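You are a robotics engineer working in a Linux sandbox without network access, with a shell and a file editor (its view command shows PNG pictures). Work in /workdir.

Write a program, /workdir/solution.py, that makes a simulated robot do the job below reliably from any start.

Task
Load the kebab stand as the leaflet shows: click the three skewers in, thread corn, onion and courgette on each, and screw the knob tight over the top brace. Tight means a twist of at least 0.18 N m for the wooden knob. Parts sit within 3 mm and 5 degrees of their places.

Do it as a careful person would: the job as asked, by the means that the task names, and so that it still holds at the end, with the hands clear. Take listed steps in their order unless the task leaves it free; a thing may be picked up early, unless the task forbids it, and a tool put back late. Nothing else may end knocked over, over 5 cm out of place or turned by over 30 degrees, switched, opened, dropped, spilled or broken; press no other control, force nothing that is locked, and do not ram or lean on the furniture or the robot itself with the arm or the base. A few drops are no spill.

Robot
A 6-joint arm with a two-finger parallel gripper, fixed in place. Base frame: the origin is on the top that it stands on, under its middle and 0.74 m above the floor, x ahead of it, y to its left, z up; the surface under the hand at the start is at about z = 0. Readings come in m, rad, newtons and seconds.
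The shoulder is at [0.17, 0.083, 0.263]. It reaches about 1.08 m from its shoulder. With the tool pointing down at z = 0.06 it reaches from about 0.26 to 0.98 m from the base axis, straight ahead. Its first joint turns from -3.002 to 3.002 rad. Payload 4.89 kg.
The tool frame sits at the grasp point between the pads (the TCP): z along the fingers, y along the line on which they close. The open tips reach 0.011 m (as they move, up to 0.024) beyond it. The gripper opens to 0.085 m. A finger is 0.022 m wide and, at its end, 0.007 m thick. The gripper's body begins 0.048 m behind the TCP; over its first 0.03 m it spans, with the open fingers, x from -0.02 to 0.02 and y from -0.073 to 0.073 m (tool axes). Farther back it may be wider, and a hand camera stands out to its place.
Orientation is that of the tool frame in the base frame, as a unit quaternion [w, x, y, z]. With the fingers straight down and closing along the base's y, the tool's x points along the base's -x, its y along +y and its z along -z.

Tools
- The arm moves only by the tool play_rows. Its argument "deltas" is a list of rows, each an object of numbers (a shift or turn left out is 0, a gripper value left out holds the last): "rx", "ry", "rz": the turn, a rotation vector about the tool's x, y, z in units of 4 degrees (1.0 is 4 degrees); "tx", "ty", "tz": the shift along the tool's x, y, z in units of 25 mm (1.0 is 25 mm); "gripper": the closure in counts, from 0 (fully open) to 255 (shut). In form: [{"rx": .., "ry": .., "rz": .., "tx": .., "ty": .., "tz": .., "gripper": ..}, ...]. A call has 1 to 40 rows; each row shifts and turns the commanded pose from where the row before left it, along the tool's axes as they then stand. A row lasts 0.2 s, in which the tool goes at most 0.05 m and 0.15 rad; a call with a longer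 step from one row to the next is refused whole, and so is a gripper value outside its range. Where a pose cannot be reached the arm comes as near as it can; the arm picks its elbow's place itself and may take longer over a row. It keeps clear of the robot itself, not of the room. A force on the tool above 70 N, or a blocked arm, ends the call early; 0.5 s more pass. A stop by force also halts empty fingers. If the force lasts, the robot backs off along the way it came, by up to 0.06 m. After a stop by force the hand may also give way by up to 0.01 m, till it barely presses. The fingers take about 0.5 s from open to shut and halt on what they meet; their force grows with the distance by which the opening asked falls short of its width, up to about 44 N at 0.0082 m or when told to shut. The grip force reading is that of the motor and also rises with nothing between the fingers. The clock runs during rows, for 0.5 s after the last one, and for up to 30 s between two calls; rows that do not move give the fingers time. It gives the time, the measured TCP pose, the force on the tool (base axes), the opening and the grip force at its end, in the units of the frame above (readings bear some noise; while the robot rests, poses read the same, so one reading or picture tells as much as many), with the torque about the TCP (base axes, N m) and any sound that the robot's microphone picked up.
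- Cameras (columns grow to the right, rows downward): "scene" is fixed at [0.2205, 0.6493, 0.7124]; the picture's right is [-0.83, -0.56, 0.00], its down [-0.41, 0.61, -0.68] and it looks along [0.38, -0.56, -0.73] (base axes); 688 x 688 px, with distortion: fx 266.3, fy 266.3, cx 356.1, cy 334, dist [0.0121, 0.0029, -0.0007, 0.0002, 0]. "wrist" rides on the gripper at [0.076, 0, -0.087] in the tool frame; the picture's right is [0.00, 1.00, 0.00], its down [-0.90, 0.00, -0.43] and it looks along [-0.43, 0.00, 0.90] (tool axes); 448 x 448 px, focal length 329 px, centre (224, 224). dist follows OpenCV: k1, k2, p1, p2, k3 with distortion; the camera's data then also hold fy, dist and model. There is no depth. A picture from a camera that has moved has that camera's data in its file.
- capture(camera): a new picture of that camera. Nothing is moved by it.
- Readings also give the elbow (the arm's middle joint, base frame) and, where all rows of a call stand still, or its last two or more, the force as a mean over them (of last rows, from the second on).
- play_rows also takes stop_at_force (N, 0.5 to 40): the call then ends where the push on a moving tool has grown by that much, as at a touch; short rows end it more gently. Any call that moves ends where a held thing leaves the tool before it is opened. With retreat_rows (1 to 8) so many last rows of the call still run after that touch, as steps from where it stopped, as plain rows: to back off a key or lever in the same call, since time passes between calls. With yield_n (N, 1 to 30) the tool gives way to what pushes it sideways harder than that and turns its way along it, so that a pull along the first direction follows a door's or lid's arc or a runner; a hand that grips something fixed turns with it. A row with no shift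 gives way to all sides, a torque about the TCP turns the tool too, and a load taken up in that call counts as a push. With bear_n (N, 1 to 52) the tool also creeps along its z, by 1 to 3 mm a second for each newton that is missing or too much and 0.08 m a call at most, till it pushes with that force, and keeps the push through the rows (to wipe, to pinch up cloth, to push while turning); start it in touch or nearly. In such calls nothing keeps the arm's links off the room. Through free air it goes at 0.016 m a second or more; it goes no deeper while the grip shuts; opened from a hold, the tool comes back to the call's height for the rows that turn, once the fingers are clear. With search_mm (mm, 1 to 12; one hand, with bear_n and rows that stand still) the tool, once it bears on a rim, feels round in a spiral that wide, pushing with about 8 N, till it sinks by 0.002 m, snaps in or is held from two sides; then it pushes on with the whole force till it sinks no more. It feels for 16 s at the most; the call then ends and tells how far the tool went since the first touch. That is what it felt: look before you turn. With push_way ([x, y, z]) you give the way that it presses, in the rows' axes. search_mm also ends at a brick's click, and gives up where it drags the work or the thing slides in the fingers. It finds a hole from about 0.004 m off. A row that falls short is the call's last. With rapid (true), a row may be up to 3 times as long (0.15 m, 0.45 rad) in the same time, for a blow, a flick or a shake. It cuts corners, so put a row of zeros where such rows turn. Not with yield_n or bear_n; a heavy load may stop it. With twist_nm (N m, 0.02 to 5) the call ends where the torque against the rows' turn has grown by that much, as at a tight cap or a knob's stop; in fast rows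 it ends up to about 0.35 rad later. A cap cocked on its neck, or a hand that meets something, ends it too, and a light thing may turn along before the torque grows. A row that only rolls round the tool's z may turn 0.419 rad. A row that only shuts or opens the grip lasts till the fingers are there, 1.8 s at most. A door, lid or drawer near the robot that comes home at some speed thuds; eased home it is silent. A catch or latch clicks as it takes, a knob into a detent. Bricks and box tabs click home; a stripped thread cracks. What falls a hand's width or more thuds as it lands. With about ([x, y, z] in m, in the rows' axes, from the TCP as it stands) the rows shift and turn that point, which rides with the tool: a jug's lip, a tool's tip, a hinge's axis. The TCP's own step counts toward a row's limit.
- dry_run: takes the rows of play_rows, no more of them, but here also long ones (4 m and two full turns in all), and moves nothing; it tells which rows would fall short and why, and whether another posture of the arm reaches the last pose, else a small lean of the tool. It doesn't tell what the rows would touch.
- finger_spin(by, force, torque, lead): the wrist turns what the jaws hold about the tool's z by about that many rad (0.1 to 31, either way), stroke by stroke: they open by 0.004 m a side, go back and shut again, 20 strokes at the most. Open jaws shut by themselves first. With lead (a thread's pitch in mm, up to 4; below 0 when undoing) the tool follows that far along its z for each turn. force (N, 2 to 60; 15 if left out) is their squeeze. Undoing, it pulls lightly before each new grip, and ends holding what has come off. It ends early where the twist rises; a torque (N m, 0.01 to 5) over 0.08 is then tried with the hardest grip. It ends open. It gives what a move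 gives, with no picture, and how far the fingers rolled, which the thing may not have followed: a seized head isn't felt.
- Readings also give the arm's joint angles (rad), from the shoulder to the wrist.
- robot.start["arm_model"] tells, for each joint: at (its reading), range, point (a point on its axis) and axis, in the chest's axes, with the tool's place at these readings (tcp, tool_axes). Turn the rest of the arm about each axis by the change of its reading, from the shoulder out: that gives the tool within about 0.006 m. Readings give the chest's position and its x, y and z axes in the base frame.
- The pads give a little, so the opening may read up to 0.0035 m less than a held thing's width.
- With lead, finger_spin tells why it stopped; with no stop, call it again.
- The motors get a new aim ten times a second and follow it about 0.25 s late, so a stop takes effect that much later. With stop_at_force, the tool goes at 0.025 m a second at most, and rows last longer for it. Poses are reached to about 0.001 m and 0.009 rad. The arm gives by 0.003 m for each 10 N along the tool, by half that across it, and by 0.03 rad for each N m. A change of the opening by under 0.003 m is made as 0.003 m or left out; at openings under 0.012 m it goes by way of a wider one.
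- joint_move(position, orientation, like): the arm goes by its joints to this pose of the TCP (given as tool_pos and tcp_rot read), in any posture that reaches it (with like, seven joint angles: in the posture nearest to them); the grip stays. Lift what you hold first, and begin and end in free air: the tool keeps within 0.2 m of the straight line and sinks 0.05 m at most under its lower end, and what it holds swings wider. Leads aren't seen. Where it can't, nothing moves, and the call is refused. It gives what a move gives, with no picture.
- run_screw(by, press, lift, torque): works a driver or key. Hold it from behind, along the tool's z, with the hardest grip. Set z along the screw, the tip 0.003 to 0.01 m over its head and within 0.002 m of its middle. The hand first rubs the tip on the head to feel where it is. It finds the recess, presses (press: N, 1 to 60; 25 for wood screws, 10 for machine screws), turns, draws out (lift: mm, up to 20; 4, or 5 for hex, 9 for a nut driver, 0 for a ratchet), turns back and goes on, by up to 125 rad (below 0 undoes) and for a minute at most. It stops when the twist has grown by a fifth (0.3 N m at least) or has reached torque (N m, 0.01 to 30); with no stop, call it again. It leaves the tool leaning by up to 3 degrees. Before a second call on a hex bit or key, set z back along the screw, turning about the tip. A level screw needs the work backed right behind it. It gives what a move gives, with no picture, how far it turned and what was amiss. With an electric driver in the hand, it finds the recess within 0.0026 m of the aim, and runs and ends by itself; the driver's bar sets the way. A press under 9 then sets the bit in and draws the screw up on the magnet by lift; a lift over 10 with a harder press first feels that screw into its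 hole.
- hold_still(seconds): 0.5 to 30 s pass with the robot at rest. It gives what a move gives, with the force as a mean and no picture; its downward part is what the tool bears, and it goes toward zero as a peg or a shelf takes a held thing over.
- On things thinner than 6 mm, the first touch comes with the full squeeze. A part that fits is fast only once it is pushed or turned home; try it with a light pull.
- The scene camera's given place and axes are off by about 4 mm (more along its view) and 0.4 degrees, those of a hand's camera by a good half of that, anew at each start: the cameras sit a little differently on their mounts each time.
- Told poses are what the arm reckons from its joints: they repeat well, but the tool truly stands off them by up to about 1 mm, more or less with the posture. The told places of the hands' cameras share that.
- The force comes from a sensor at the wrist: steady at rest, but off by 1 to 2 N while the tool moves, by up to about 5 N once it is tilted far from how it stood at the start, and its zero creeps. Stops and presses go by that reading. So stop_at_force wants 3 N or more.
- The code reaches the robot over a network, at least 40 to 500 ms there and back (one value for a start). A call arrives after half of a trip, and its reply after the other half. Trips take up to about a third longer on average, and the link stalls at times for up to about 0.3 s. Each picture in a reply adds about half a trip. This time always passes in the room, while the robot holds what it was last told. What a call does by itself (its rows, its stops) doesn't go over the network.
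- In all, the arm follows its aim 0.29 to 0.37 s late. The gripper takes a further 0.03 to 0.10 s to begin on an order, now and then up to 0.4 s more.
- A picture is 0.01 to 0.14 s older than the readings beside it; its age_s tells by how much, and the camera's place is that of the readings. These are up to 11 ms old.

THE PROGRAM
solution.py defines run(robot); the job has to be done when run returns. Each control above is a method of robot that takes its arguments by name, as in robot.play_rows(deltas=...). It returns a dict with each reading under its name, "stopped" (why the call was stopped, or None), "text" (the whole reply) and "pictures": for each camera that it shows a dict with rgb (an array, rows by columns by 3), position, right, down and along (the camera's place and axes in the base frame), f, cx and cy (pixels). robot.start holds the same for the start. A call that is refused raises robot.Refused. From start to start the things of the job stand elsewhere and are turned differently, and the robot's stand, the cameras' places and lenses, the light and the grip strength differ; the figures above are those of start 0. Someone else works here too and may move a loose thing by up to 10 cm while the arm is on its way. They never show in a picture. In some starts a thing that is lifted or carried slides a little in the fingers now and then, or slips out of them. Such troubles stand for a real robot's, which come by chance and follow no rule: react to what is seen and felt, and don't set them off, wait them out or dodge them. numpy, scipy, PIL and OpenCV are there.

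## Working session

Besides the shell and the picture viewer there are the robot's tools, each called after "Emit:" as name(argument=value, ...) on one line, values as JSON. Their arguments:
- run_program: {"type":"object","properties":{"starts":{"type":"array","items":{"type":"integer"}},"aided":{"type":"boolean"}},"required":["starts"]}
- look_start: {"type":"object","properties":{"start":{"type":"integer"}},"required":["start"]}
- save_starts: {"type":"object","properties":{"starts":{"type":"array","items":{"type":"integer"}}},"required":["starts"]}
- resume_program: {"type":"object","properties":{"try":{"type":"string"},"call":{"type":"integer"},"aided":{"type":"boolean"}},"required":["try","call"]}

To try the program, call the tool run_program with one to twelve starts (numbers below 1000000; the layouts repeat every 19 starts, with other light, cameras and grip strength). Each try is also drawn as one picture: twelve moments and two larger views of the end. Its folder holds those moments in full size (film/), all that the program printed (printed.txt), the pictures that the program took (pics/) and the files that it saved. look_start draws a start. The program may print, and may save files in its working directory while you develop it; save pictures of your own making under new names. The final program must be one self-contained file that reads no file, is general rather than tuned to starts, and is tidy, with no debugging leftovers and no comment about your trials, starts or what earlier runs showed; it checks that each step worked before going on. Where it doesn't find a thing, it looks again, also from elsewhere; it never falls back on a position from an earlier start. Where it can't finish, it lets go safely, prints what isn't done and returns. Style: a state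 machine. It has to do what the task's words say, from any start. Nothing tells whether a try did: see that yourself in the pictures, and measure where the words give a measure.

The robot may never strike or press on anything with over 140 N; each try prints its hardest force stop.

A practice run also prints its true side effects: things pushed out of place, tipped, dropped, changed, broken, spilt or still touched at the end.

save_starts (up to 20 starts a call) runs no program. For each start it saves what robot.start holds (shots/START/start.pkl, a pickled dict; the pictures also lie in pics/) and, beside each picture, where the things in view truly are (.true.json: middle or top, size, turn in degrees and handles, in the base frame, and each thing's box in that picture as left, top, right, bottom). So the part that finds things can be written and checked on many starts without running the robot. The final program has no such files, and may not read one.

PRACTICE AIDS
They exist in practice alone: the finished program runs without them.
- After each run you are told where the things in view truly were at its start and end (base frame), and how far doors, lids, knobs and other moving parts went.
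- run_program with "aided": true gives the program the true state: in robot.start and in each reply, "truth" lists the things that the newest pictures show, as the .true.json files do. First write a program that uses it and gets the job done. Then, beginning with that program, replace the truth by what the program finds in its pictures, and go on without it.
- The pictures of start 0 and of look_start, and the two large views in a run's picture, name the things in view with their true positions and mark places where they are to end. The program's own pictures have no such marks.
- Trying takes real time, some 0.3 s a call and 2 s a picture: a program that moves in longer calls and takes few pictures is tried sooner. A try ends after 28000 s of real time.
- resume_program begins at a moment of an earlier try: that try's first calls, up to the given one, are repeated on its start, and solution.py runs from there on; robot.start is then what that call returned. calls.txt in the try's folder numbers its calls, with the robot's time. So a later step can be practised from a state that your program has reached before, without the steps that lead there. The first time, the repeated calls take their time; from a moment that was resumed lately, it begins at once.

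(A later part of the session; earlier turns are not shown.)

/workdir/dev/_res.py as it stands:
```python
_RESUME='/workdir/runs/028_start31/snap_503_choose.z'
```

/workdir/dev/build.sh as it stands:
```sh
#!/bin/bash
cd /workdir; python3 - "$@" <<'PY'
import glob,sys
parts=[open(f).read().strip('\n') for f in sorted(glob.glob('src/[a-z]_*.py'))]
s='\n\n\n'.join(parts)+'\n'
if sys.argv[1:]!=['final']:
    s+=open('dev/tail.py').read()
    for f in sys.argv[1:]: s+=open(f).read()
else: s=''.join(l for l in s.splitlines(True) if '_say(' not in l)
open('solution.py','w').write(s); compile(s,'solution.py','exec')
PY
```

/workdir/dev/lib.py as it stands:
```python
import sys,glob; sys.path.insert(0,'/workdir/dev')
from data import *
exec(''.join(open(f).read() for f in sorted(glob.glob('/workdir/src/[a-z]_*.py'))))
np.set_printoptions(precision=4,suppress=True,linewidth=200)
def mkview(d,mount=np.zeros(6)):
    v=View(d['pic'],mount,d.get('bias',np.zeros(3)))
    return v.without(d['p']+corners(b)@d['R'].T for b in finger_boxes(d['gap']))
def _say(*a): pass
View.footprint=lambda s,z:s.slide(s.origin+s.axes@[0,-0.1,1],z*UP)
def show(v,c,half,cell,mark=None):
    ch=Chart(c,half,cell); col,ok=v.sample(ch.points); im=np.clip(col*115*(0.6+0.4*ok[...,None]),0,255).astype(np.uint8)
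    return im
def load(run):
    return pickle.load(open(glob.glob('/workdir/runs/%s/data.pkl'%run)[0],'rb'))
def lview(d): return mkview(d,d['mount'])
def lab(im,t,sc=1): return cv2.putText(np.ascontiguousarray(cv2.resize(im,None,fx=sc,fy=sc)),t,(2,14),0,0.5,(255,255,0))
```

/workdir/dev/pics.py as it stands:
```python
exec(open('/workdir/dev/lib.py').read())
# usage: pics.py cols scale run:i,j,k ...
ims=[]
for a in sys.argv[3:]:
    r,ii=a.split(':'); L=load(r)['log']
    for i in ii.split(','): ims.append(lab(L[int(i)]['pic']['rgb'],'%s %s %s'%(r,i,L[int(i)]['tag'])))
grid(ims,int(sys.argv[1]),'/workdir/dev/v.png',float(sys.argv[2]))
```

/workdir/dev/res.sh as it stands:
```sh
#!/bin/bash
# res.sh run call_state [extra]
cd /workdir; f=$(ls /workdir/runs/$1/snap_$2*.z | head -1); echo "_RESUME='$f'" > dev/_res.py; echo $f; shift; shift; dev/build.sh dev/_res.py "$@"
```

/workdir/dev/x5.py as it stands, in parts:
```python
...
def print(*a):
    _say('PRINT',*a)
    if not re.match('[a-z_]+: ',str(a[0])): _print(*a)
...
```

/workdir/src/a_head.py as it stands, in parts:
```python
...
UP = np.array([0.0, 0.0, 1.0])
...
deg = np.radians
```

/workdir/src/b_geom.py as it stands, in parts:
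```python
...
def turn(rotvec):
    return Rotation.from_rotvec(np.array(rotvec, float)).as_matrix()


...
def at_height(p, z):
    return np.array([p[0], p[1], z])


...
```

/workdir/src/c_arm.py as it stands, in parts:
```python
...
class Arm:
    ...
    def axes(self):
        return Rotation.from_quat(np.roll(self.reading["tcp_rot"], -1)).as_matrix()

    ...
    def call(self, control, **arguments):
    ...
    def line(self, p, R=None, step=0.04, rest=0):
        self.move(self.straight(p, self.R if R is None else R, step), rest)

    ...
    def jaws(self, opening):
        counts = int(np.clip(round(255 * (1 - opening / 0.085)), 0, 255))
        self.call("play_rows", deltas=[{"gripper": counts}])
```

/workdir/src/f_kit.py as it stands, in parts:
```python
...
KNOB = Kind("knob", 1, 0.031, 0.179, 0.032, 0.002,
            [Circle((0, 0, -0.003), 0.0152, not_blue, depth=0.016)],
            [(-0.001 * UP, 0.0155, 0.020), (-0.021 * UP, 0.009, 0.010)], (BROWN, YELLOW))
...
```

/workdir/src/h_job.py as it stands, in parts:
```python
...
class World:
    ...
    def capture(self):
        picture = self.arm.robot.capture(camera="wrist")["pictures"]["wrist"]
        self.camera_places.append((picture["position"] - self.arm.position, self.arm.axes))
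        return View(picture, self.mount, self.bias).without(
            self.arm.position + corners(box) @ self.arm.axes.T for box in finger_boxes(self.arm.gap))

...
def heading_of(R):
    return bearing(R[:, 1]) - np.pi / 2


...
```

```bash
cd /workdir && awk '/#48[8-9] /{p=1} /#514 /{p=0} p' runs/034_start51/log.txt | grep -v "err \|PRINT" | cut -c1-170; sed -n '/^TIGHTEN/,/^twists/p' runs/033_start43/log.txt | grep -v err | awk '{for(i=1;i<=NF;i++){if($i~/^T=/){t=$(i+2)}; if($i~/^gap/){g=$i}}; printf "%s %s", t, (($2=="play_")?g" ":"")}'; python3 dev/pics.py 4 0.8 034_start51:78,79,80,82; grep -n "^TIGHTEN" -B2 runs/034_start50/log.txt | cut -c1-200
```

```text
  #488 play_ n=5  t=697 p=[0.6793, -0.3214, 0.1798] F=[-0.8, 1.1, -1.5] T=[-0.18, -0.13, -0.02] gap=0.0320/32  
  #489 play_ n=2  t=698 p=[0.6796, -0.3214, 0.2082] F=[-0.8, 0.4, -1.2] T=[-0.09, -0.12, -0.02] gap=0.0320/33  
  #490 joint n=0  t=699 p=[0.6795, -0.321, 0.212] F=[-0.3, 1.0, -1.9] T=[-0.16, -0.08, -0.03] gap=0.0320/32  
SET_DOWN cpu=49 ('top brace', [0.9279, -0.1876, 0.018], np.float64(0.0))
  #492 play_ n=11  t=702 p=[0.6896, -0.0799, 0.0608] F=[-0.9, 1.3, -0.8] T=[-0.2, -0.13, 0.01] gap=0.0320/33  
  #493 joint n=0  t=704 p=[0.6902, -0.0799, 0.0611] F=[-0.6, 1.1, -1.0] T=[-0.16, -0.08, 0.0] gap=0.0320/32  
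  #494 play_ n=11 {'stop_at_force': 4} t=707 p=[0.6899, -0.0797, 0.0301] F=[-0.8, 1.4, -1.3] T=[-0.23, -0.12, 0.01] gap=0.0320/32  
  #495 play_ n=1  t=708 p=[0.69, -0.0797, 0.0301] F=[-0.6, 1.2, 0.0] T=[-0.18, -0.1, 0.01] gap=0.0462/0  
  #496 play_ n=4  t=710 p=[0.6901, -0.0797, 0.1104] F=[-0.2, 1.0, -0.4] T=[-0.16, -0.04, -0.02] gap=0.0462/0  
LOCATE cpu=49 ('top brace', [0.6895, -0.0804, 0.018], np.float64(0.0))
  #498 play_ n=6  t=712 p=[0.7498, -0.0395, 0.2002] F=[-0.2, 0.8, 0.1] T=[-0.15, -0.04, -0.01] gap=0.0462/0  
  #499 pic 80 
APPROACH cpu=49 ('top brace', [0.689, -0.0809, 0.018], np.float64(0.0))
  #500 play_ n=1  t=714 p=[0.7496, -0.0397, 0.2002] F=[-0.2, 0.6, 0.3] T=[-0.11, -0.06, -0.02] gap=0.0503/0  
  #502 play_ n=5  t=716 p=[0.689, -0.081, 0.0953] F=[0.3, 1.3, -0.2] T=[-0.2, 0.04, 0.0] gap=0.0503/0  
  #503 joint n=0  t=717 p=[0.6891, -0.081, 0.0953] F=[0.0, 1.4, -0.2] T=[-0.21, 0.0, -0.02] gap=0.0503/0  
  #504 pic 81 
GRASP cpu=50 ('top brace', [0.6892, -0.0806, 0.018], np.float64(0.0))
  #506 play_ n=1  t=719 p=[0.6894, -0.0809, 0.0754] F=[-0.4, 1.5, 0.2] T=[-0.24, -0.06, 0.0] gap=0.0503/0  
  #507 play_ n=9 {'stop_at_force': 7} t=721 p=[0.6893, -0.0808, 0.03] F=[0.2, 1.0, 0.0] T=[-0.17, 0.02, 0.01] gap=0.0503/0  
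  #508 play_ n=1  t=723 p=[0.6893, -0.0807, 0.03] F=[-0.1, 0.7, 0.4] T=[-0.17, 0.02, 0.01] gap=0.0303/31  
  #509 play_ n=4  t=725 p=[0.6892, -0.0807, 0.0699] F=[-0.7, 1.1, -1.5] T=[-0.17, -0.13, -0.01] gap=0.0303/31  
CARRY cpu=50 ('top brace', [0.6892, -0.0806, 0.018], np.float64(0.0))
  #511 play_ n=12  t=728 p=[0.7213, -0.3369, 0.2159] F=[-1.0, 1.0, -0.3] T=[-0.16, -0.14, 0.01] gap=0.0231/0  stopped in row 12: the held thing left the tool
  SETBACK the part has slipped out
RECOVER cpu=50 ('top brace', [0.6892, -0.0806, 0.018], np.float64(0.0))
  #512 play_ n=1  t=730 p=[0.7214, -0.3367, 0.216] F=[-0.1, 1.1, -0.1] T=[-0.17, -0.02, 0.0] gap=0.0391/0  
  #513 joint n=0  t=730 p=[0.7214, -0.3367, 0.216] F=[-0.2, 1.2, -0.3] T=[-0.18, -0.03, 0.0] gap=0.0391/0  
INSPECT cpu=50 ('top brace', [0.6892, -0.0806, 0.018], np.float64(0.0))
  #515 play_ n=5  t=732 p=[0.713, -0.351, 0.2113] F=[0.5, 2.2, -0.5] T=[-0.33, 0.05, 0.01] gap=0.0391/0  
  #516 pic 82 
inspect None None
SURVEY cpu=50 ('top brace', [0.6892, -0.0806, 0.018], np.float64(0.0))
  #517 play_ n=4  t=735 p=[0.7134, -0.3512, 0.3698] F=[-0.4, 1.7, -0.2] T=[-0.25, -0.07, 0.0] gap=0.0391/0  
  #518 joint n=0  t=736 p=[0.7134, -0.3513, 0.3702] F=[-0.4, 1.7, -0.2] T=[-0.25, -0.06, -0.01] gap=0.0391/0  
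  #520 play_ n=7  t=738 p=[0.7839, -0.3665, 0.2799] F=[-0.4, 1.9, 0.7] T=[-0.29, -0.07, 0.01] gap=0.0391/0  
  #521 pic 83 
  #523 play_ n=7  t=741 p=[0.5737, -0.2762, 0.28] F=[-0.3, 1.2, -0.3] T=[-0.18, -0.05, 0.01] gap=0.0391/0  
  #524 pic 84 
  #526 play_ n=12  t=745 p=[0.8507, -0.0381, 0.2794] F=[-0.3, 1.5, 0.3] T=[-0.25, -0.08, -0.01] gap=0.0391/0  
  #527 pic 85 
  #529 play_ n=9  t=748 p=[0.5707, 0.0379, 0.2798] F=[-0.3, 1.0, -0.2] T=[-0.16, -0.06, -0.01] gap=0.0391/0  
  #530 pic 86 
  #532 play_ n=12  t=752 p=[0.3252, -0.164, 0.2797] F=[0.0, 1.5, -0.6] T=[-0.22, -0.01, -0.01] gap=0.0391/0  
  #533 pic 87 
  #535 play_ n=10  t=757 p=[0.4051, -0.449, 0.318] F=[0.2, 1.5, 1.6] T=[-0.13, 0.07, -0.06] gap=0.0391/0  
  #536 pic 88 
  #538 play_ n=6  t=762 p=[0.5545, -0.4237, 0.3297] F=[-1.2, 1.6, 2.2] T=[-0.13, -0.08, -0.02] gap=0.0391/0  
  #539 pic 89 
  #541 play_ n=11  t=767 p=[0.8434, -0.4011, 0.2882] F=[-0.8, 1.0, 0.7] T=[-0.15, -0.12, 0.0] gap=0.0391/0  
  #542 pic 90 
  #544 play_ n=10  t=770 p=[0.947, -0.0752, 0.2882] F=[-0.3, 1.7, 0.2] T=[-0.26, -0.06, -0.02] gap=0.0391/0  
  #545 pic 91 
  #547 play_ n=35  t=779 p=[0.1727, -0.4607, 0.28] F=[0.3, 1.0, 0.4] T=[-0.16, 0.04, 0.01] gap=0.0391/0  
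  #548 pic 92 
  #550 play_ n=9  t=783 p=[0.1051, -0.2695, 0.2802] F=[-0.5, 0.8, -0.1] T=[-0.12, -0.09, 0.02] gap=0.0391/0  
  #551 pic 93 
  #553 play_ n=13  t=788 p=[0.3122, 0.0635, 0.2801] F=[-0.1, 1.3, -0.5] T=[-0.2, -0.02, -0.02] gap=0.0391/0  
  #554 pic 94 
  #556 play_ n=20  t=794 p=[0.4936, -0.4627, 0.3293] F=[-0.7, 2.4, 1.8] T=[-0.22, -0.02, -0.06] gap=0.0391/0  
  #557 pic 95 
  #559 play_ n=15  t=801 p=[0.2364, -0.6887, 0.2659] F=[-0.2, 0.4, -1.2] T=[-0.03, -0.03, 0.01] gap=0.0391/0  
  #560 pic 96 
  #562 play_ n=8  t=804 p=[0.4344, -0.6839, 0.2795] F=[0.1, 1.0, -0.7] T=[-0.17, -0.01, 0.0] gap=0.0391/0  
  #563 pic 97 
  #565 play_ n=17  t=809 p=[0.6838, -0.3456, 0.2801] F=[0.0, 1.3, -0.7] T=[-0.19, -0.02, 0.01] gap=0.0391/0  
  #566 pic 98 
  #568 play_ n=12  t=814 p=[0.7206, 0.0477, 0.2799] F=[-0.2, 0.8, -0.4] T=[-0.13, -0.04, 0.01] gap=0.0391/0  
  #569 pic 99 
  #571 play_ n=13  t=818 p=[0.4748, -0.2638, 0.2795] F=[0.0, 1.5, -0.7] T=[-0.23, -0.02, 0.0] gap=0.0391/0  
  #572 pic 100 
  #574 play_ n=10  t=821 p=[0.6451, -0.4538, 0.3294] F=[-0.6, 2.3, 1.3] T=[-0.24, -0.04, -0.08] gap=0.0391/0  
  #575 pic 101 
  #577 play_ n=4  t=824 p=[0.5849, -0.5113, 0.3293] F=[-0.6, 1.8, 0.8] T=[-0.22, -0.06, -0.04] gap=0.0391/0  
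  #578 pic 102 
  #580 play_ n=11  t=828 p=[0.8299, -0.437, 0.3072] F=[-0.9, 1.4, 0.7] T=[-0.18, -0.11, -0.01] gap=0.0391/0  
  #581 pic 103 
  #583 play_ n=7  t=831 p=[0.772, -0.2696, 0.28] F=[-1.4, 1.6, 0.1] T=[-0.24, -0.22, 0.01] gap=0.0391/0  
  #584 pic 104 
  #586 play_ n=14  t=836 p=[0.4617, 0.0749, 0.2799] F=[-0.8, 0.8, -0.2] T=[-0.12, -0.13, 0.0] gap=0.0391/0  
  #587 pic 105 
  SETBACK no top brace was found
RECOVER cpu=71 ('top brace', [0.6892, -0.0806, 0.018], np.float64(0.0))
  #588 play_ n=1  t=837 p=[0.4618, 0.0748, 0.2799] F=[-0.8, 0.9, -0.2] T=[-0.13, -0.12, 0.0] gap=0.0551/0  
  #589 joint n=0  t=838 p=[0.4618, 0.0748, 0.2799] F=[-0.7, 0.9, -0.3] T=[-0.14, -0.11, 0.0] gap=0.0551/0  
INSPECT cpu=71 ('top brace', [0.6892, -0.0806, 0.018], np.float64(0.0))
  #591 play_ n=17  t=843 p=[0.6814, -0.3635, 0.2109] F=[-0.1, 1.2, 0.3] T=[-0.18, -0.04, 0.01] gap=0.0551/0  
  #592 pic 106 
inspect None None
SURVEY cpu=72 ('top brace', [0.6892, -0.0806, 0.018], np.float64(0.0))
  #593 play_ n=4  t=845 p=[0.6819, -0.3633, 0.3708] F=[0.0, 0.4, -0.5] T=[-0.06, -0.01, -0.02] gap=0.0551/0  
  #594 joint n=0  t=846 p=[0.6819, -0.3636, 0.3698] F=[-0.3, 0.7, -0.7] T=[-0.11, -0.07, 0.0] gap=0.0551/0  
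  #596 play_ n=21  t=851 p=[0.7885, -0.416, 0.3248] F=[-0.7, 0.9, 0.2] T=[-0.13, -0.12, 0.01] gap=0.0551/0  
  #597 pic 107 
  #599 play_ n=7  t=854 p=[0.653, -0.2589, 0.3249] F=[0.0, 0.7, -0.7] T=[-0.12, -0.03, -0.01] gap=0.0551/0  
  #600 pic 108 
  #602 play_ n=11  t=858 p=[0.5773, -0.6064, 0.3252] F=[0.0, 1.1, -0.3] T=[-0.18, -0.02, 0.0] gap=0.0551/0  
  #603 pic 109 
  #605 play_ n=18  t=864 p=[0.9383, -0.1454, 0.3112] F=[-0.1, 0.6, 0.7] T=[-0.09, -0.04, 0.01] gap=0.0551/0  
  #606 pic 110 
  #608 play_ n=11  t=868 p=[0.6307, -0.0017, 0.325] F=[-0.4, 0.9, -0.5] T=[-0.13, -0.07, 0.0] gap=0.0551/0  
  #609 pic 111 
  #611 play_ n=16  t=873 p=[0.2877, -0.2867, 0.3247] F=[-0.5, 1.2, -0.9] T=[-0.17, -0.1, 0.0] gap=0.0551/0  
  #612 pic 112 
  #614 play_ n=10  t=877 p=[0.2077, -0.5996, 0.3254] F=[-0.5, 1.6, -0.4] T=[-0.24, -0.09, 0.0] gap=0.0551/0  
  #615 pic 113 
  #616 dry: would fall short: row 7 (row 7: the arm would meet the robot's body; short by 0.023 m and 0.017 rad; no clear posture reaches the last pose from here; it does
  #617 dry: would fall short: row 8 (row 8: the arm would meet the robot's body; short by 0.023 m and 0.017 rad; no clear posture reaches the last pose from here; it does
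  #619 play_ n=9  t=882 p=[0.1028, -0.3892, 0.3175] F=[-0.1, 0.5, 0.4] T=[-0.07, -0.05, 0.02] gap=0.0551/0  
  #620 pic 114 
  #622 play_ n=16  t=887 p=[0.3438, -0.0019, 0.325] F=[-0.9, 1.4, -0.3] T=[-0.21, -0.16, 0.0] gap=0.0551/0  
  #623 pic 115 
  #625 play_ n=19  t=892 p=[0.9241, 0.0504, 0.3101] F=[-0.8, 1.7, 0.3] T=[-0.27, -0.12, 0.0] gap=0.0551/0  
  #626 pic 116 
  #628 play_ n=18  t=897 p=[0.7037, -0.484, 0.3245] F=[0.1, 1.1, -0.5] T=[-0.17, 0.0, -0.01] gap=0.0551/0  
  #629 pic 117 
  #631 play_ n=4  t=900 p=[0.6871, -0.3862, 0.3244] F=[-0.4, 0.9, -0.1] T=[-0.13, -0.08, 0.0] gap=0.0551/0  
  #632 pic 118 
  #634 play_ n=10  t=903 p=[0.4736, -0.623, 0.325] F=[-0.5, 1.1, -0.3] T=[-0.18, -0.08, 0.01] gap=0.0551/0  
  #635 pic 119 
  #637 play_ n=17  t=910 p=[0.8968, -0.3033, 0.3049] F=[-0.6, 2.0, 1.0] T=[-0.26, -0.11, 0.03] gap=0.0551/0  
  #638 pic 120 
  #640 play_ n=12  t=914 p=[0.8532, 0.0467, 0.3241] F=[-0.3, 1.7, -0.5] T=[-0.23, -0.08, 0.01] gap=0.0551/0  
  #641 pic 121 
  #643 play_ n=14  t=919 p=[0.3672, 0.1007, 0.3238] F=[-0.3, 0.8, -0.7] T=[-0.13, -0.04, -0.01] gap=0.0551/0  
  #644 pic 122 
  SETBACK no top brace was found
RECOVER cpu=85 ('top brace', [0.6892, -0.0806, 0.018], np.float64(0.0))
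  #645 play_ n=1  t=920 p=[0.3674, 0.1006, 0.3238] F=[-0.1, 0.8, -0.6] T=[-0.12, -0.02, -0.01] gap=0.0711/0  
  #646 joint n=0  t=921 p=[0.3674, 0.1006, 0.3238] F=[0.0, 0.7, -0.7] T=[-0.11, -0.02, -0.02] gap=0.0711/0  
INSPECT cpu=85 ('top brace', [0.6892, -0.0806, 0.018], np.float64(0.0))
  #648 play_ n=24  t=927 p=[0.7078, -0.3509, 0.2107] F=[-0.9, 1.0, -0.4] T=[-0.16, -0.14, 0.01] gap=0.0711/0  
  #649 pic 123 
inspect None None
SURVEY cpu=85 ('top brace', [0.6892, -0.0806, 0.018], np.float64(0.0))
  #650 play_ n=4  t=929 p=[0.7073, -0.3513, 0.3701] F=[-0.2, 1.3, -0.6] T=[-0.2, -0.03, 0.02] gap=0.0711/0  
  #651 joint n=0  t=930 p=[0.7083, -0.3508, 0.3704] F=[-0.1, 0.3, -1.0] T=[-0.05, -0.01, 0.01] gap=0.0711/0  
  #653 play_ n=5  t=932 p=[0.7937, -0.3271, 0.3703] F=[0.1, 0.4, 0.1] T=[-0.07, -0.02, 0.01] gap=0.0711/0  
  #654 pic 124 
  #656 play_ n=6  t=935 p=[0.7149, -0.1765, 0.37] F=[0.2, 1.2, -0.1] T=[-0.2, 0.01, 0.0] gap=0.0711/0  
  #657 pic 125 
  #659 play_ n=9  t=939 p=[0.8666, 0.0542, 0.37] F=[-0.7, 1.2, -0.1] T=[-0.19, -0.12, -0.02] gap=0.0711/0  
  #660 pic 126 
  #662 play_ n=17  t=944 p=[0.5954, -0.4387, 0.37] F=[0.0, 1.3, -0.8] T=[-0.21, -0.02, 0.01] gap=0.0711/0  
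  #663 pic 127 
  #665 play_ n=11  t=949 p=[0.2889, -0.3744, 0.3697] F=[0.8, 0.9, 0.1] T=[-0.13, 0.09, -0.02] gap=0.0711/0  
  #666 pic 128 
  #668 play_ n=15  t=954 p=[0.4236, 0.0643, 0.3701] F=[-0.7, 0.8, -0.9] T=[-0.14, -0.13, -0.02] gap=0.0711/0  
  #669 pic 129 
  #671 play_ n=14  t=960 p=[0.741, -0.2786, 0.3702] F=[-0.5, 1.0, -0.2] T=[-0.18, -0.09, 0.01] gap=0.0711/0  
  #672 pic 130 
  #674 play_ n=9  t=963 p=[0.8913, -0.1515, 0.3777] F=[-0.1, 1.0, -0.3] T=[-0.19, -0.05, 0.01] gap=0.0711/0  
  #675 pic 131 
  #677 play_ n=12  t=967 p=[0.6911, -0.5194, 0.3783] F=[-0.2, 1.4, 0.8] T=[-0.2, -0.04, 0.0] gap=0.0711/0  
  #678 pic 132 
  #680 play_ n=13  t=972 p=[0.3117, -0.6093, 0.3701] F=[0.1, 1.0, -0.1] T=[-0.16, 0.0, 0.0] gap=0.0711/0  
  #681 pic 133 
  #683 play_ n=15  t=977 p=[0.7481, -0.3909, 0.3698] F=[-0.9, 1.1, 0.1] T=[-0.19, -0.15, 0.0] gap=0.0711/0  
  #684 pic 134 
  #686 play_ n=4  t=979 p=[0.6574, -0.3318, 0.3697] F=[-0.9, 1.3, -0.7] T=[-0.2, -0.14, 0.0] gap=0.0711/0  
  #687 pic 135 
  #689 play_ n=16  t=986 p=[0.212, -0.31, 0.3696] F=[0.1, 0.6, -0.3] T=[-0.1, 0.0, 0.0] gap=0.0711/0  
  #690 pic 136 
  SETBACK no top brace was found
RECOVER cpu=96 ('top brace', [0.6892, -0.0806, 0.018], np.float64(0.0))
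  #691 play_ n=1  t=988 p=[0.2121, -0.3101, 0.3696] F=[0.1, 0.8, -0.4] T=[-0.12, -0.01, 0.01] gap=0.0853/0  
  #692 joint n=0  t=989 p=[0.2121, -0.3101, 0.3696] F=[0.0, 0.7, -0.5] T=[-0.11, -0.01, 0.01] gap=0.0853/0  
INSPECT cpu=96 ('top brace', [0.6892, -0.0806, 0.018], np.float64(0.0))
  #694 play_ n=28  t=995 p=[0.718, -0.3069, 0.2117] F=[-0.1, 1.0, -0.4] T=[-0.16, -0.05, 0.0] gap=0.0853/0  
  #695 pic 137 
inspect None None
SURVEY cpu=97 ('top brace', [0.6892, -0.0806, 0.018], np.float64(0.0))
  #696 play_ n=4  t=997 p=[0.7179, -0.307, 0.3703] F=[-1.0, 1.2, -0.2] T=[-0.17, -0.15, 0.0] gap=0.0853/0  
  #697 joint n=0  t=998 p=[0.7181, -0.3071, 0.3703] F=[-0.9, 1.2, -0.2] T=[-0.18, -0.14, 0.01] gap=0.0853/0  
  #699 play_ n=10  t=1001 p=[0.784, -0.3667, 0.2803] F=[-1.0, 1.7, -0.3] T=[-0.26, -0.15, 0.0] gap=0.0853/0  
  #700 pic 138 
  #702 play_ n=7  t=1005 p=[0.5737, -0.2761, 0.2801] F=[-0.4, 0.7, -0.2] T=[-0.11, -0.07, 0.0] gap=0.0853/0  
  #703 pic 139 
  #705 play_ n=12  t=1009 p=[0.8506, -0.0384, 0.2798] F=[-1.5, 0.8, -0.4] T=[-0.13, -0.23, -0.01] gap=0.0853/0  
  #706 pic 140 
  #708 play_ n=9  t=1012 p=[0.5813, 0.0383, 0.2803] F=[-0.3, 0.5, -0.4] T=[-0.09, -0.04, -0.03] gap=0.0853/0  
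  #709 pic 141 
  #711 play_ n=11  t=1016 p=[0.3341, -0.1456, 0.2797] F=[-0.6, 1.3, -0.1] T=[-0.2, -0.1, 0.01] gap=0.0853/0  
  #712 pic 142 
  #714 play_ n=14  t=1021 p=[0.502, -0.5868, 0.2799] F=[-1.1, 1.3, -0.3] T=[-0.21, -0.17, 0.0] gap=0.0853/0  
  #715 pic 143 
  #717 play_ n=9  t=1024 p=[0.2586, -0.4621, 0.2794] F=[-0.2, 1.7, 0.0] T=[-0.26, -0.04, 0.01] gap=0.0853/0  
  #718 pic 144 
  #720 play_ n=17  t=1030 p=[0.731, -0.559, 0.2885] F=[-1.0, 1.9, -0.1] T=[-0.3, -0.17, -0.01] gap=0.0853/0  
  #721 pic 145 
  #723 play_ n=10  t=1034 p=[0.8996, -0.2613, 0.2883] F=[-0.5, 1.1, -0.3] T=[-0.19, -0.11, 0.01] gap=0.0853/0  
  #724 pic 146 
  #726 play_ n=8  t=1037 p=[0.7045, -0.3076, 0.28] F=[-0.3, 1.0, -0.6] T=[-0.16, -0.06, 0.02] gap=0.0853/0  
  #727 pic 147 
  #729 play_ n=24  t=1043 p=[0.1064, -0.2808, 0.2798] F=[-1.0, 0.5, -0.6] T=[-0.09, -0.17, -0.01] gap=0.0853/0  
  #730 pic 148 
  #732 play_ n=14  t=1048 p=[0.3121, 0.0724, 0.2802] F=[-0.8, 1.3, -0.3] T=[-0.2, -0.14, 0.01] gap=0.0853/0  
  #733 pic 149 
  #735 play_ n=28  t=1055 p=[0.2205, -0.6509, 0.2729] F=[-0.3, 1.2, -0.7] T=[-0.19, -0.07, 0.0] gap=0.0853/0  
  #736 pic 150 
  #738 play_ n=32  t=1063 p=[0.9065, 0.0281, 0.2884] F=[-0.4, 1.2, 0.1] T=[-0.2, -0.07, -0.02] gap=0.0853/0  
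  #739 pic 151 
  SETBACK no top brace was found
RECOVER cpu=105 ('top brace', [0.6892, -0.0806, 0.018], np.float64(0.0))
  #740 play_ n=1  t=1065 p=[0.9065, 0.0279, 0.2884] F=[-0.3, 1.3, -0.1] T=[-0.2, -0.08, -0.02] gap=0.0853/0  
  #741 joint n=0  t=1066 p=[0.9065, 0.0279, 0.2884] F=[-0.4, 1.3, 0.0] T=[-0.19, -0.09, -0.01] gap=0.0853/0  
INSPECT cpu=105 ('top brace', [0.6892, -0.0806, 0.018], np.float64(0.0))
  #743 play_ n=14  t=1070 p=[0.7181, -0.3102, 0.2112] F=[0.0, 1.2, 0.7] T=[-0.19, -0.03, 0.0] gap=0.0853/0  
  #744 pic 152 
inspect None None
SURVEY cpu=106 ('top brace', [0.6892, -0.0806, 0.018], np.float64(0.0))
  #745 play_ n=4  t=1072 p=[0.7185, -0.3101, 0.3701] F=[-1.2, 1.5, -1.0] T=[-0.22, -0.19, -0.01] gap=0.0853/0  
  #746 joint n=0  t=1073 p=[0.7185, -0.3101, 0.3704] F=[-1.1, 1.4, -1.0] T=[-0.22, -0.17, 0.0] gap=0.0853/0  
  #748 play_ n=9  t=1076 p=[0.7725, -0.3605, 0.325] F=[-0.4, 1.4, -0.5] T=[-0.22, -0.08, 0.01] gap=0.0853/0  
  #749 pic 153 
  #751 play_ n=7  t=1079 p=[0.5625, -0.2508, 0.325] F=[-0.5, 1.4, -0.4] T=[-0.22, -0.11, -0.01] gap=0.0853/0  
  #752 pic 154 
  #754 play_ n=13  t=1083 p=[0.8574, 0.0, 0.3246] F=[-1.0, 1.1, -0.5] T=[-0.17, -0.17, 0.0] gap=0.0853/0  
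  #755 pic 155 
  #757 play_ n=10  t=1087 p=[0.538, 0.028, 0.3247] F=[0.0, 0.9, -0.6] T=[-0.14, -0.03, 0.01] gap=0.0853/0  
  #758 pic 156 
  #760 play_ n=12  t=1091 p=[0.2962, -0.1836, 0.3247] F=[0.4, 0.2, -0.8] T=[-0.05, 0.04, 0.0] gap=0.0853/0  
  #761 pic 157 
  #763 play_ n=11  t=1095 p=[0.3887, -0.5541, 0.3251] F=[-0.6, 1.4, -0.8] T=[-0.21, -0.11, -0.01] gap=0.0853/0  
  #764 pic 158 
  #766 play_ n=11  t=1099 p=[0.6878, -0.5272, 0.3336] F=[-0.6, 1.3, 0.1] T=[-0.2, -0.11, -0.01] gap=0.0853/0  
  #767 pic 159 
  #769 play_ n=20  t=1105 p=[0.1421, -0.4388, 0.3249] F=[-0.5, 2.0, -0.3] T=[-0.3, -0.09, 0.01] gap=0.0853/0  
  #770 pic 160 
  #772 play_ n=18  t=1110 p=[0.2979, 0.0426, 0.3248] F=[-0.6, 1.6, -0.3] T=[-0.23, -0.09, 0.01] gap=0.0853/0  
  #773 pic 161 
  #775 play_ n=19  t=1116 p=[0.9158, -0.2094, 0.3635] F=[-0.6, 2.1, 0.2] T=[-0.31, -0.11, -0.09] gap=0.0853/0  
  #776 pic 162 
  #778 play_ n=8  t=1119 p=[0.7116, -0.2816, 0.3249] F=[-0.7, 1.6, -0.6] T=[-0.24, -0.11, 0.01] gap=0.0853/0  
  #779 pic 163 
  #781 play_ n=25  t=1126 p=[0.1279, -0.2305, 0.3243] F=[-0.5, 1.2, -0.5] T=[-0.17, -0.11, 0.0] gap=0.0853/0  
  #782 pic 164 
  SETBACK no top brace was found
RECOVER cpu=113 ('top brace', [0.6892, -0.0806, 0.018], np.float64(0.0))
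  #783 play_ n=1  t=1128 p=[0.1279, -0.2306, 0.3243] F=[-0.5, 1.0, -0.4] T=[-0.15, -0.11, 0.0] gap=0.0853/0  
  #784 joint n=0  t=1129 p=[0.1279, -0.2306, 0.3243] F=[-0.6, 0.7, -0.6] T=[-0.11, -0.11, 0.01] gap=0.0853/0  
INSPECT cpu=114 ('top brace', [0.6892, -0.0806, 0.018], np.float64(0.0))
  #786 play_ n=28  t=1135 p=[0.7053, -0.3528, 0.2107] F=[-1.0, 1.3, 0.3] T=[-0.18, -0.15, 0.0] gap=0.0853/0  
  #787 pic 165 
inspect None None
GIVE_UP cpu=114 ('top brace', [0.6892, -0.0806, 0.018], np.float64(0.0))
  #788 play_ n=1  t=1137 p=[0.7052, -0.3529, 0.211] F=[-1.0, 1.2, 0.4] T=[-0.19, -0.15, 0.0] gap=0.0853/0  
  #789 joint n=0  t=1138 p=[0.7052, -0.3529, 0.211] F=[-0.9, 1.2, 0.2] T=[-0.17, -0.14, 0.01] gap=0.0853/0  
END cpu=114 mount [ 0.0012  0.0016 -0.0051 -0.0016 -0.0009 -0.0003] [-0.0002 -0.0016  0.    ]
 0.0] gap=0.0472/0 0.01] 0.01] 0.01] 0.05] gap=0.0317/37 0.03] gap=0.0317/37 0.12] gap=0.0317/37 0.01] 0.01] 0.0] 0.13] gap=0.0317/38 0.12] 0.1] 0.09] 0.15] gap=0.0317/37 0.14] 0.11] 0.1] 0.19] gap=0.0313/37 0.16] 0.13] 0.12] 0.24] gap=0.0313/37 0.19] 0.17] 0.14] 0.29] gap=0.0313/37 0.24] 0.19] 0.18] 0.35] gap=0.0313/37 0.27] 0.23] 0.2] 0.45] gap=0.0313/37 0.35] 0.31] 0.23] 0.52] gap=0.0317/37 0.4] 0.35] 0.29] 0.29] 722-     > fingers rolled: 14.678
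723-     > strokes: 7
724:TIGHTEN cpu=164 ('knob', [0.7234, -0.0681, 0.031], np.float64(0.0))
```

View /workdir/dev/v.png

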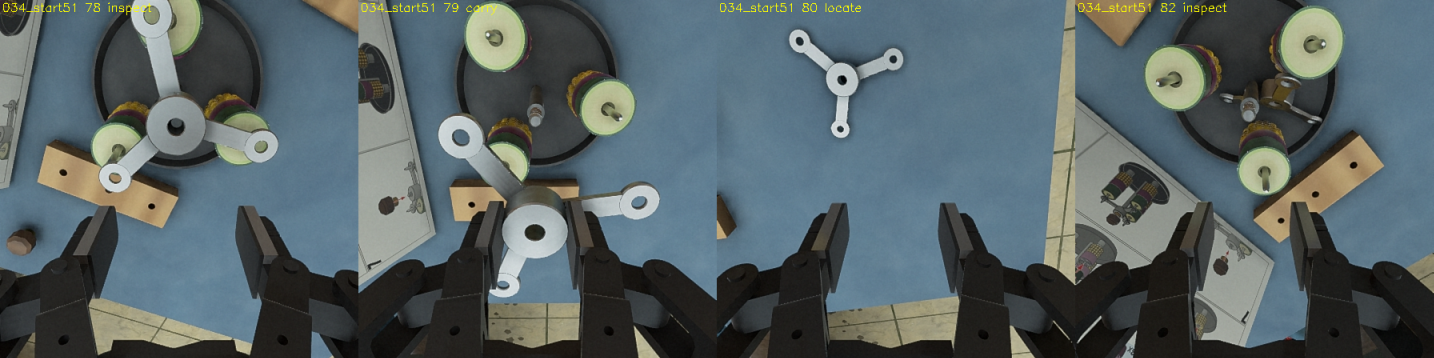

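```bash
cd /workdir && ls runs/034_start50/snap_*tighten*; cat > dev/x6.py <<'E'

def _prepare(j):
    arm=j.arm
    def yaw():
        T=arm.robot.capture(camera='wrist')['truth']
        return [(t['yaw'],t['centre'][2]) for n in('wooden knob','kebab stand') for t in T if t['name']==n]
    def tq(): return round(float(-arm.axes[:,2]@arm.reading['ft_torque']),2)
    arm.line(at_height(arm.p, KNOB.seat + KNOB.grip), arm.R @ turn(-arm.roll * UP))
    print(yaw(),tq()); arm.jaws(0); arm.line(arm.p-0.004*UP)
    for i in range(18):
        arm.line(arm.p, arm.R @ turn(deg(7) * UP)); a=tq(); h=round(np.degrees(heading_of(arm.axes)),1); y=yaw()
        arm.call('hold_still',seconds=0.5); b=tq(); arm.call('hold_still',seconds=3); print(i,a,b,tq(),h,round(np.degrees(heading_of(arm.axes)),1),y,yaw()[0],arm.gap)
    arm.line(arm.p+0.004*UP); arm.jaws(0.046); print(yaw())
    for t in (0.25,0.35):
        arm.call('finger_spin',by=3,force=40,torque=t); print(arm.reading['text'][:420].replace('\n',' ')); print(yaw())
E
N=$(ls runs/034_start50/snap_*tighten* | sed 's/.*snap_//; s/_.*//'); dev/res.sh 034_start50 ${N}_tighten dev/x6.py; python3 dev/smoke.py
```

```text
runs/034_start50/snap_584_tighten.z
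/workdir/runs/034_start50/snap_584_tighten.z
```

```bash
cd /workdir && cat dev/x6.py && cat dev/build.sh && wc -l src/* && tail -30 solution.py
```

```text
def _prepare(j):
    arm=j.arm
    def yaw():
        T=arm.robot.capture(camera='wrist')['truth']
        return [(t['yaw'],t['centre'][2]) for n in('wooden knob','kebab stand') for t in T if t['name']==n]
    def tq(): return round(float(-arm.axes[:,2]@arm.reading['ft_torque']),2)
    arm.line(at_height(arm.p, KNOB.seat + KNOB.grip), arm.R @ turn(-arm.roll * UP))
    print(yaw(),tq()); arm.jaws(0); arm.line(arm.p-0.004*UP)
    for i in range(18):
        arm.line(arm.p, arm.R @ turn(deg(7) * UP)); a=tq(); h=round(np.degrees(heading_of(arm.axes)),1); y=yaw()
        arm.call('hold_still',seconds=0.5); b=tq(); arm.call('hold_still',seconds=3); print(i,a,b,tq(),h,round(np.degrees(heading_of(arm.axes)),1),y,yaw()[0],arm.gap)
    arm.line(arm.p+0.004*UP); arm.jaws(0.046); print(yaw())
    for t in (0.25,0.35):
        arm.call('finger_spin',by=3,force=40,torque=t); print(arm.reading['text'][:420].replace('\n',' ')); print(yaw())
#!/bin/bash
cd /workdir; python3 - "$@" <<'PY'
import glob,sys
parts=[open(f).read().strip('\n') for f in sorted(glob.glob('src/[a-z]_*.py'))]
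s='\n\n\n'.join(parts)+'\n'
if sys.argv[1:]!=['final']:
    s+=open('dev/tail.py').read()
    for f in sys.argv[1:]: s+=open(f).read()
else: s=''.join(l for l in s.splitlines(True) if '_say(' not in l)
open('solution.py','w').write(s); compile(s,'solution.py','exec')
PY
   25 src/a_head.py
   51 src/b_geom.py
  204 src/c_arm.py
  166 src/d_view.py
  156 src/e_fit.py
  286 src/f_kit.py
   95 src/f_lost.py
  172 src/g_room.py
  738 src/h_job.py
 1893 total
    _F=open('log.txt','w'); px=_Proxy(robot); first=State.SURVEY
    if '_RESUME' in globals():
        name,j=_unsnap(_RESUME,px); first=State[name.upper()]; px.n=int(_RESUME.split('snap_')[1].split('_')[0]); _J[0]=j
        px.start=dict(px.start,pictures=_pk.load(open('/workdir/shots/0/start.pkl','rb'))['pictures'])
        for a,b in((j,Job(px)),(j.world,World(j.arm))):
            for k,v in b.__dict__.items(): a.__dict__.setdefault(k,v)
    else: j=_J[0]=Job(px)
    try:
        if '_prepare' in globals(): _prepare(j)
        else: j.run(first)
    except Exception: print(_tb.format_exc()[-1500:])
    _say('END cpu=%.0f'%_tm.process_time(),'mount',j.world.mount.round(4),j.world.bias.round(4))
    w=j.world; print('loads',w.stand and len(w.stand.loads))
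    _pk.dump(dict(log=_LOG,room=w.room.surface(),parts=[(p.kind.name,p.pose.origin) for p in w.parts],table=w.room.table,seen=w.room.seen),open('data.pkl','wb'))
_RESUME='/workdir/runs/034_start50/snap_584_tighten.z'

def _prepare(j):
    arm=j.arm
    def yaw():
        T=arm.robot.capture(camera='wrist')['truth']
        return [(t['yaw'],t['centre'][2]) for n in('wooden knob','kebab stand') for t in T if t['name']==n]
    def tq(): return round(float(-arm.axes[:,2]@arm.reading['ft_torque']),2)
    arm.line(at_height(arm.p, KNOB.seat + KNOB.grip), arm.R @ turn(-arm.roll * UP))
    print(yaw(),tq()); arm.jaws(0); arm.line(arm.p-0.004*UP)
    for i in range(18):
        arm.line(arm.p, arm.R @ turn(deg(7) * UP)); a=tq(); h=round(np.degrees(heading_of(arm.axes)),1); y=yaw()
        arm.call('hold_still',seconds=0.5); b=tq(); arm.call('hold_still',seconds=3); print(i,a,b,tq(),h,round(np.degrees(heading_of(arm.axes)),1),y,yaw()[0],arm.gap)
    arm.line(arm.p+0.004*UP); arm.jaws(0.046); print(yaw())
    for t in (0.25,0.35):
        arm.call('finger_spin',by=3,force=40,torque=t); print(arm.reading['text'][:420].replace('\n',' ')); print(yaw())
```

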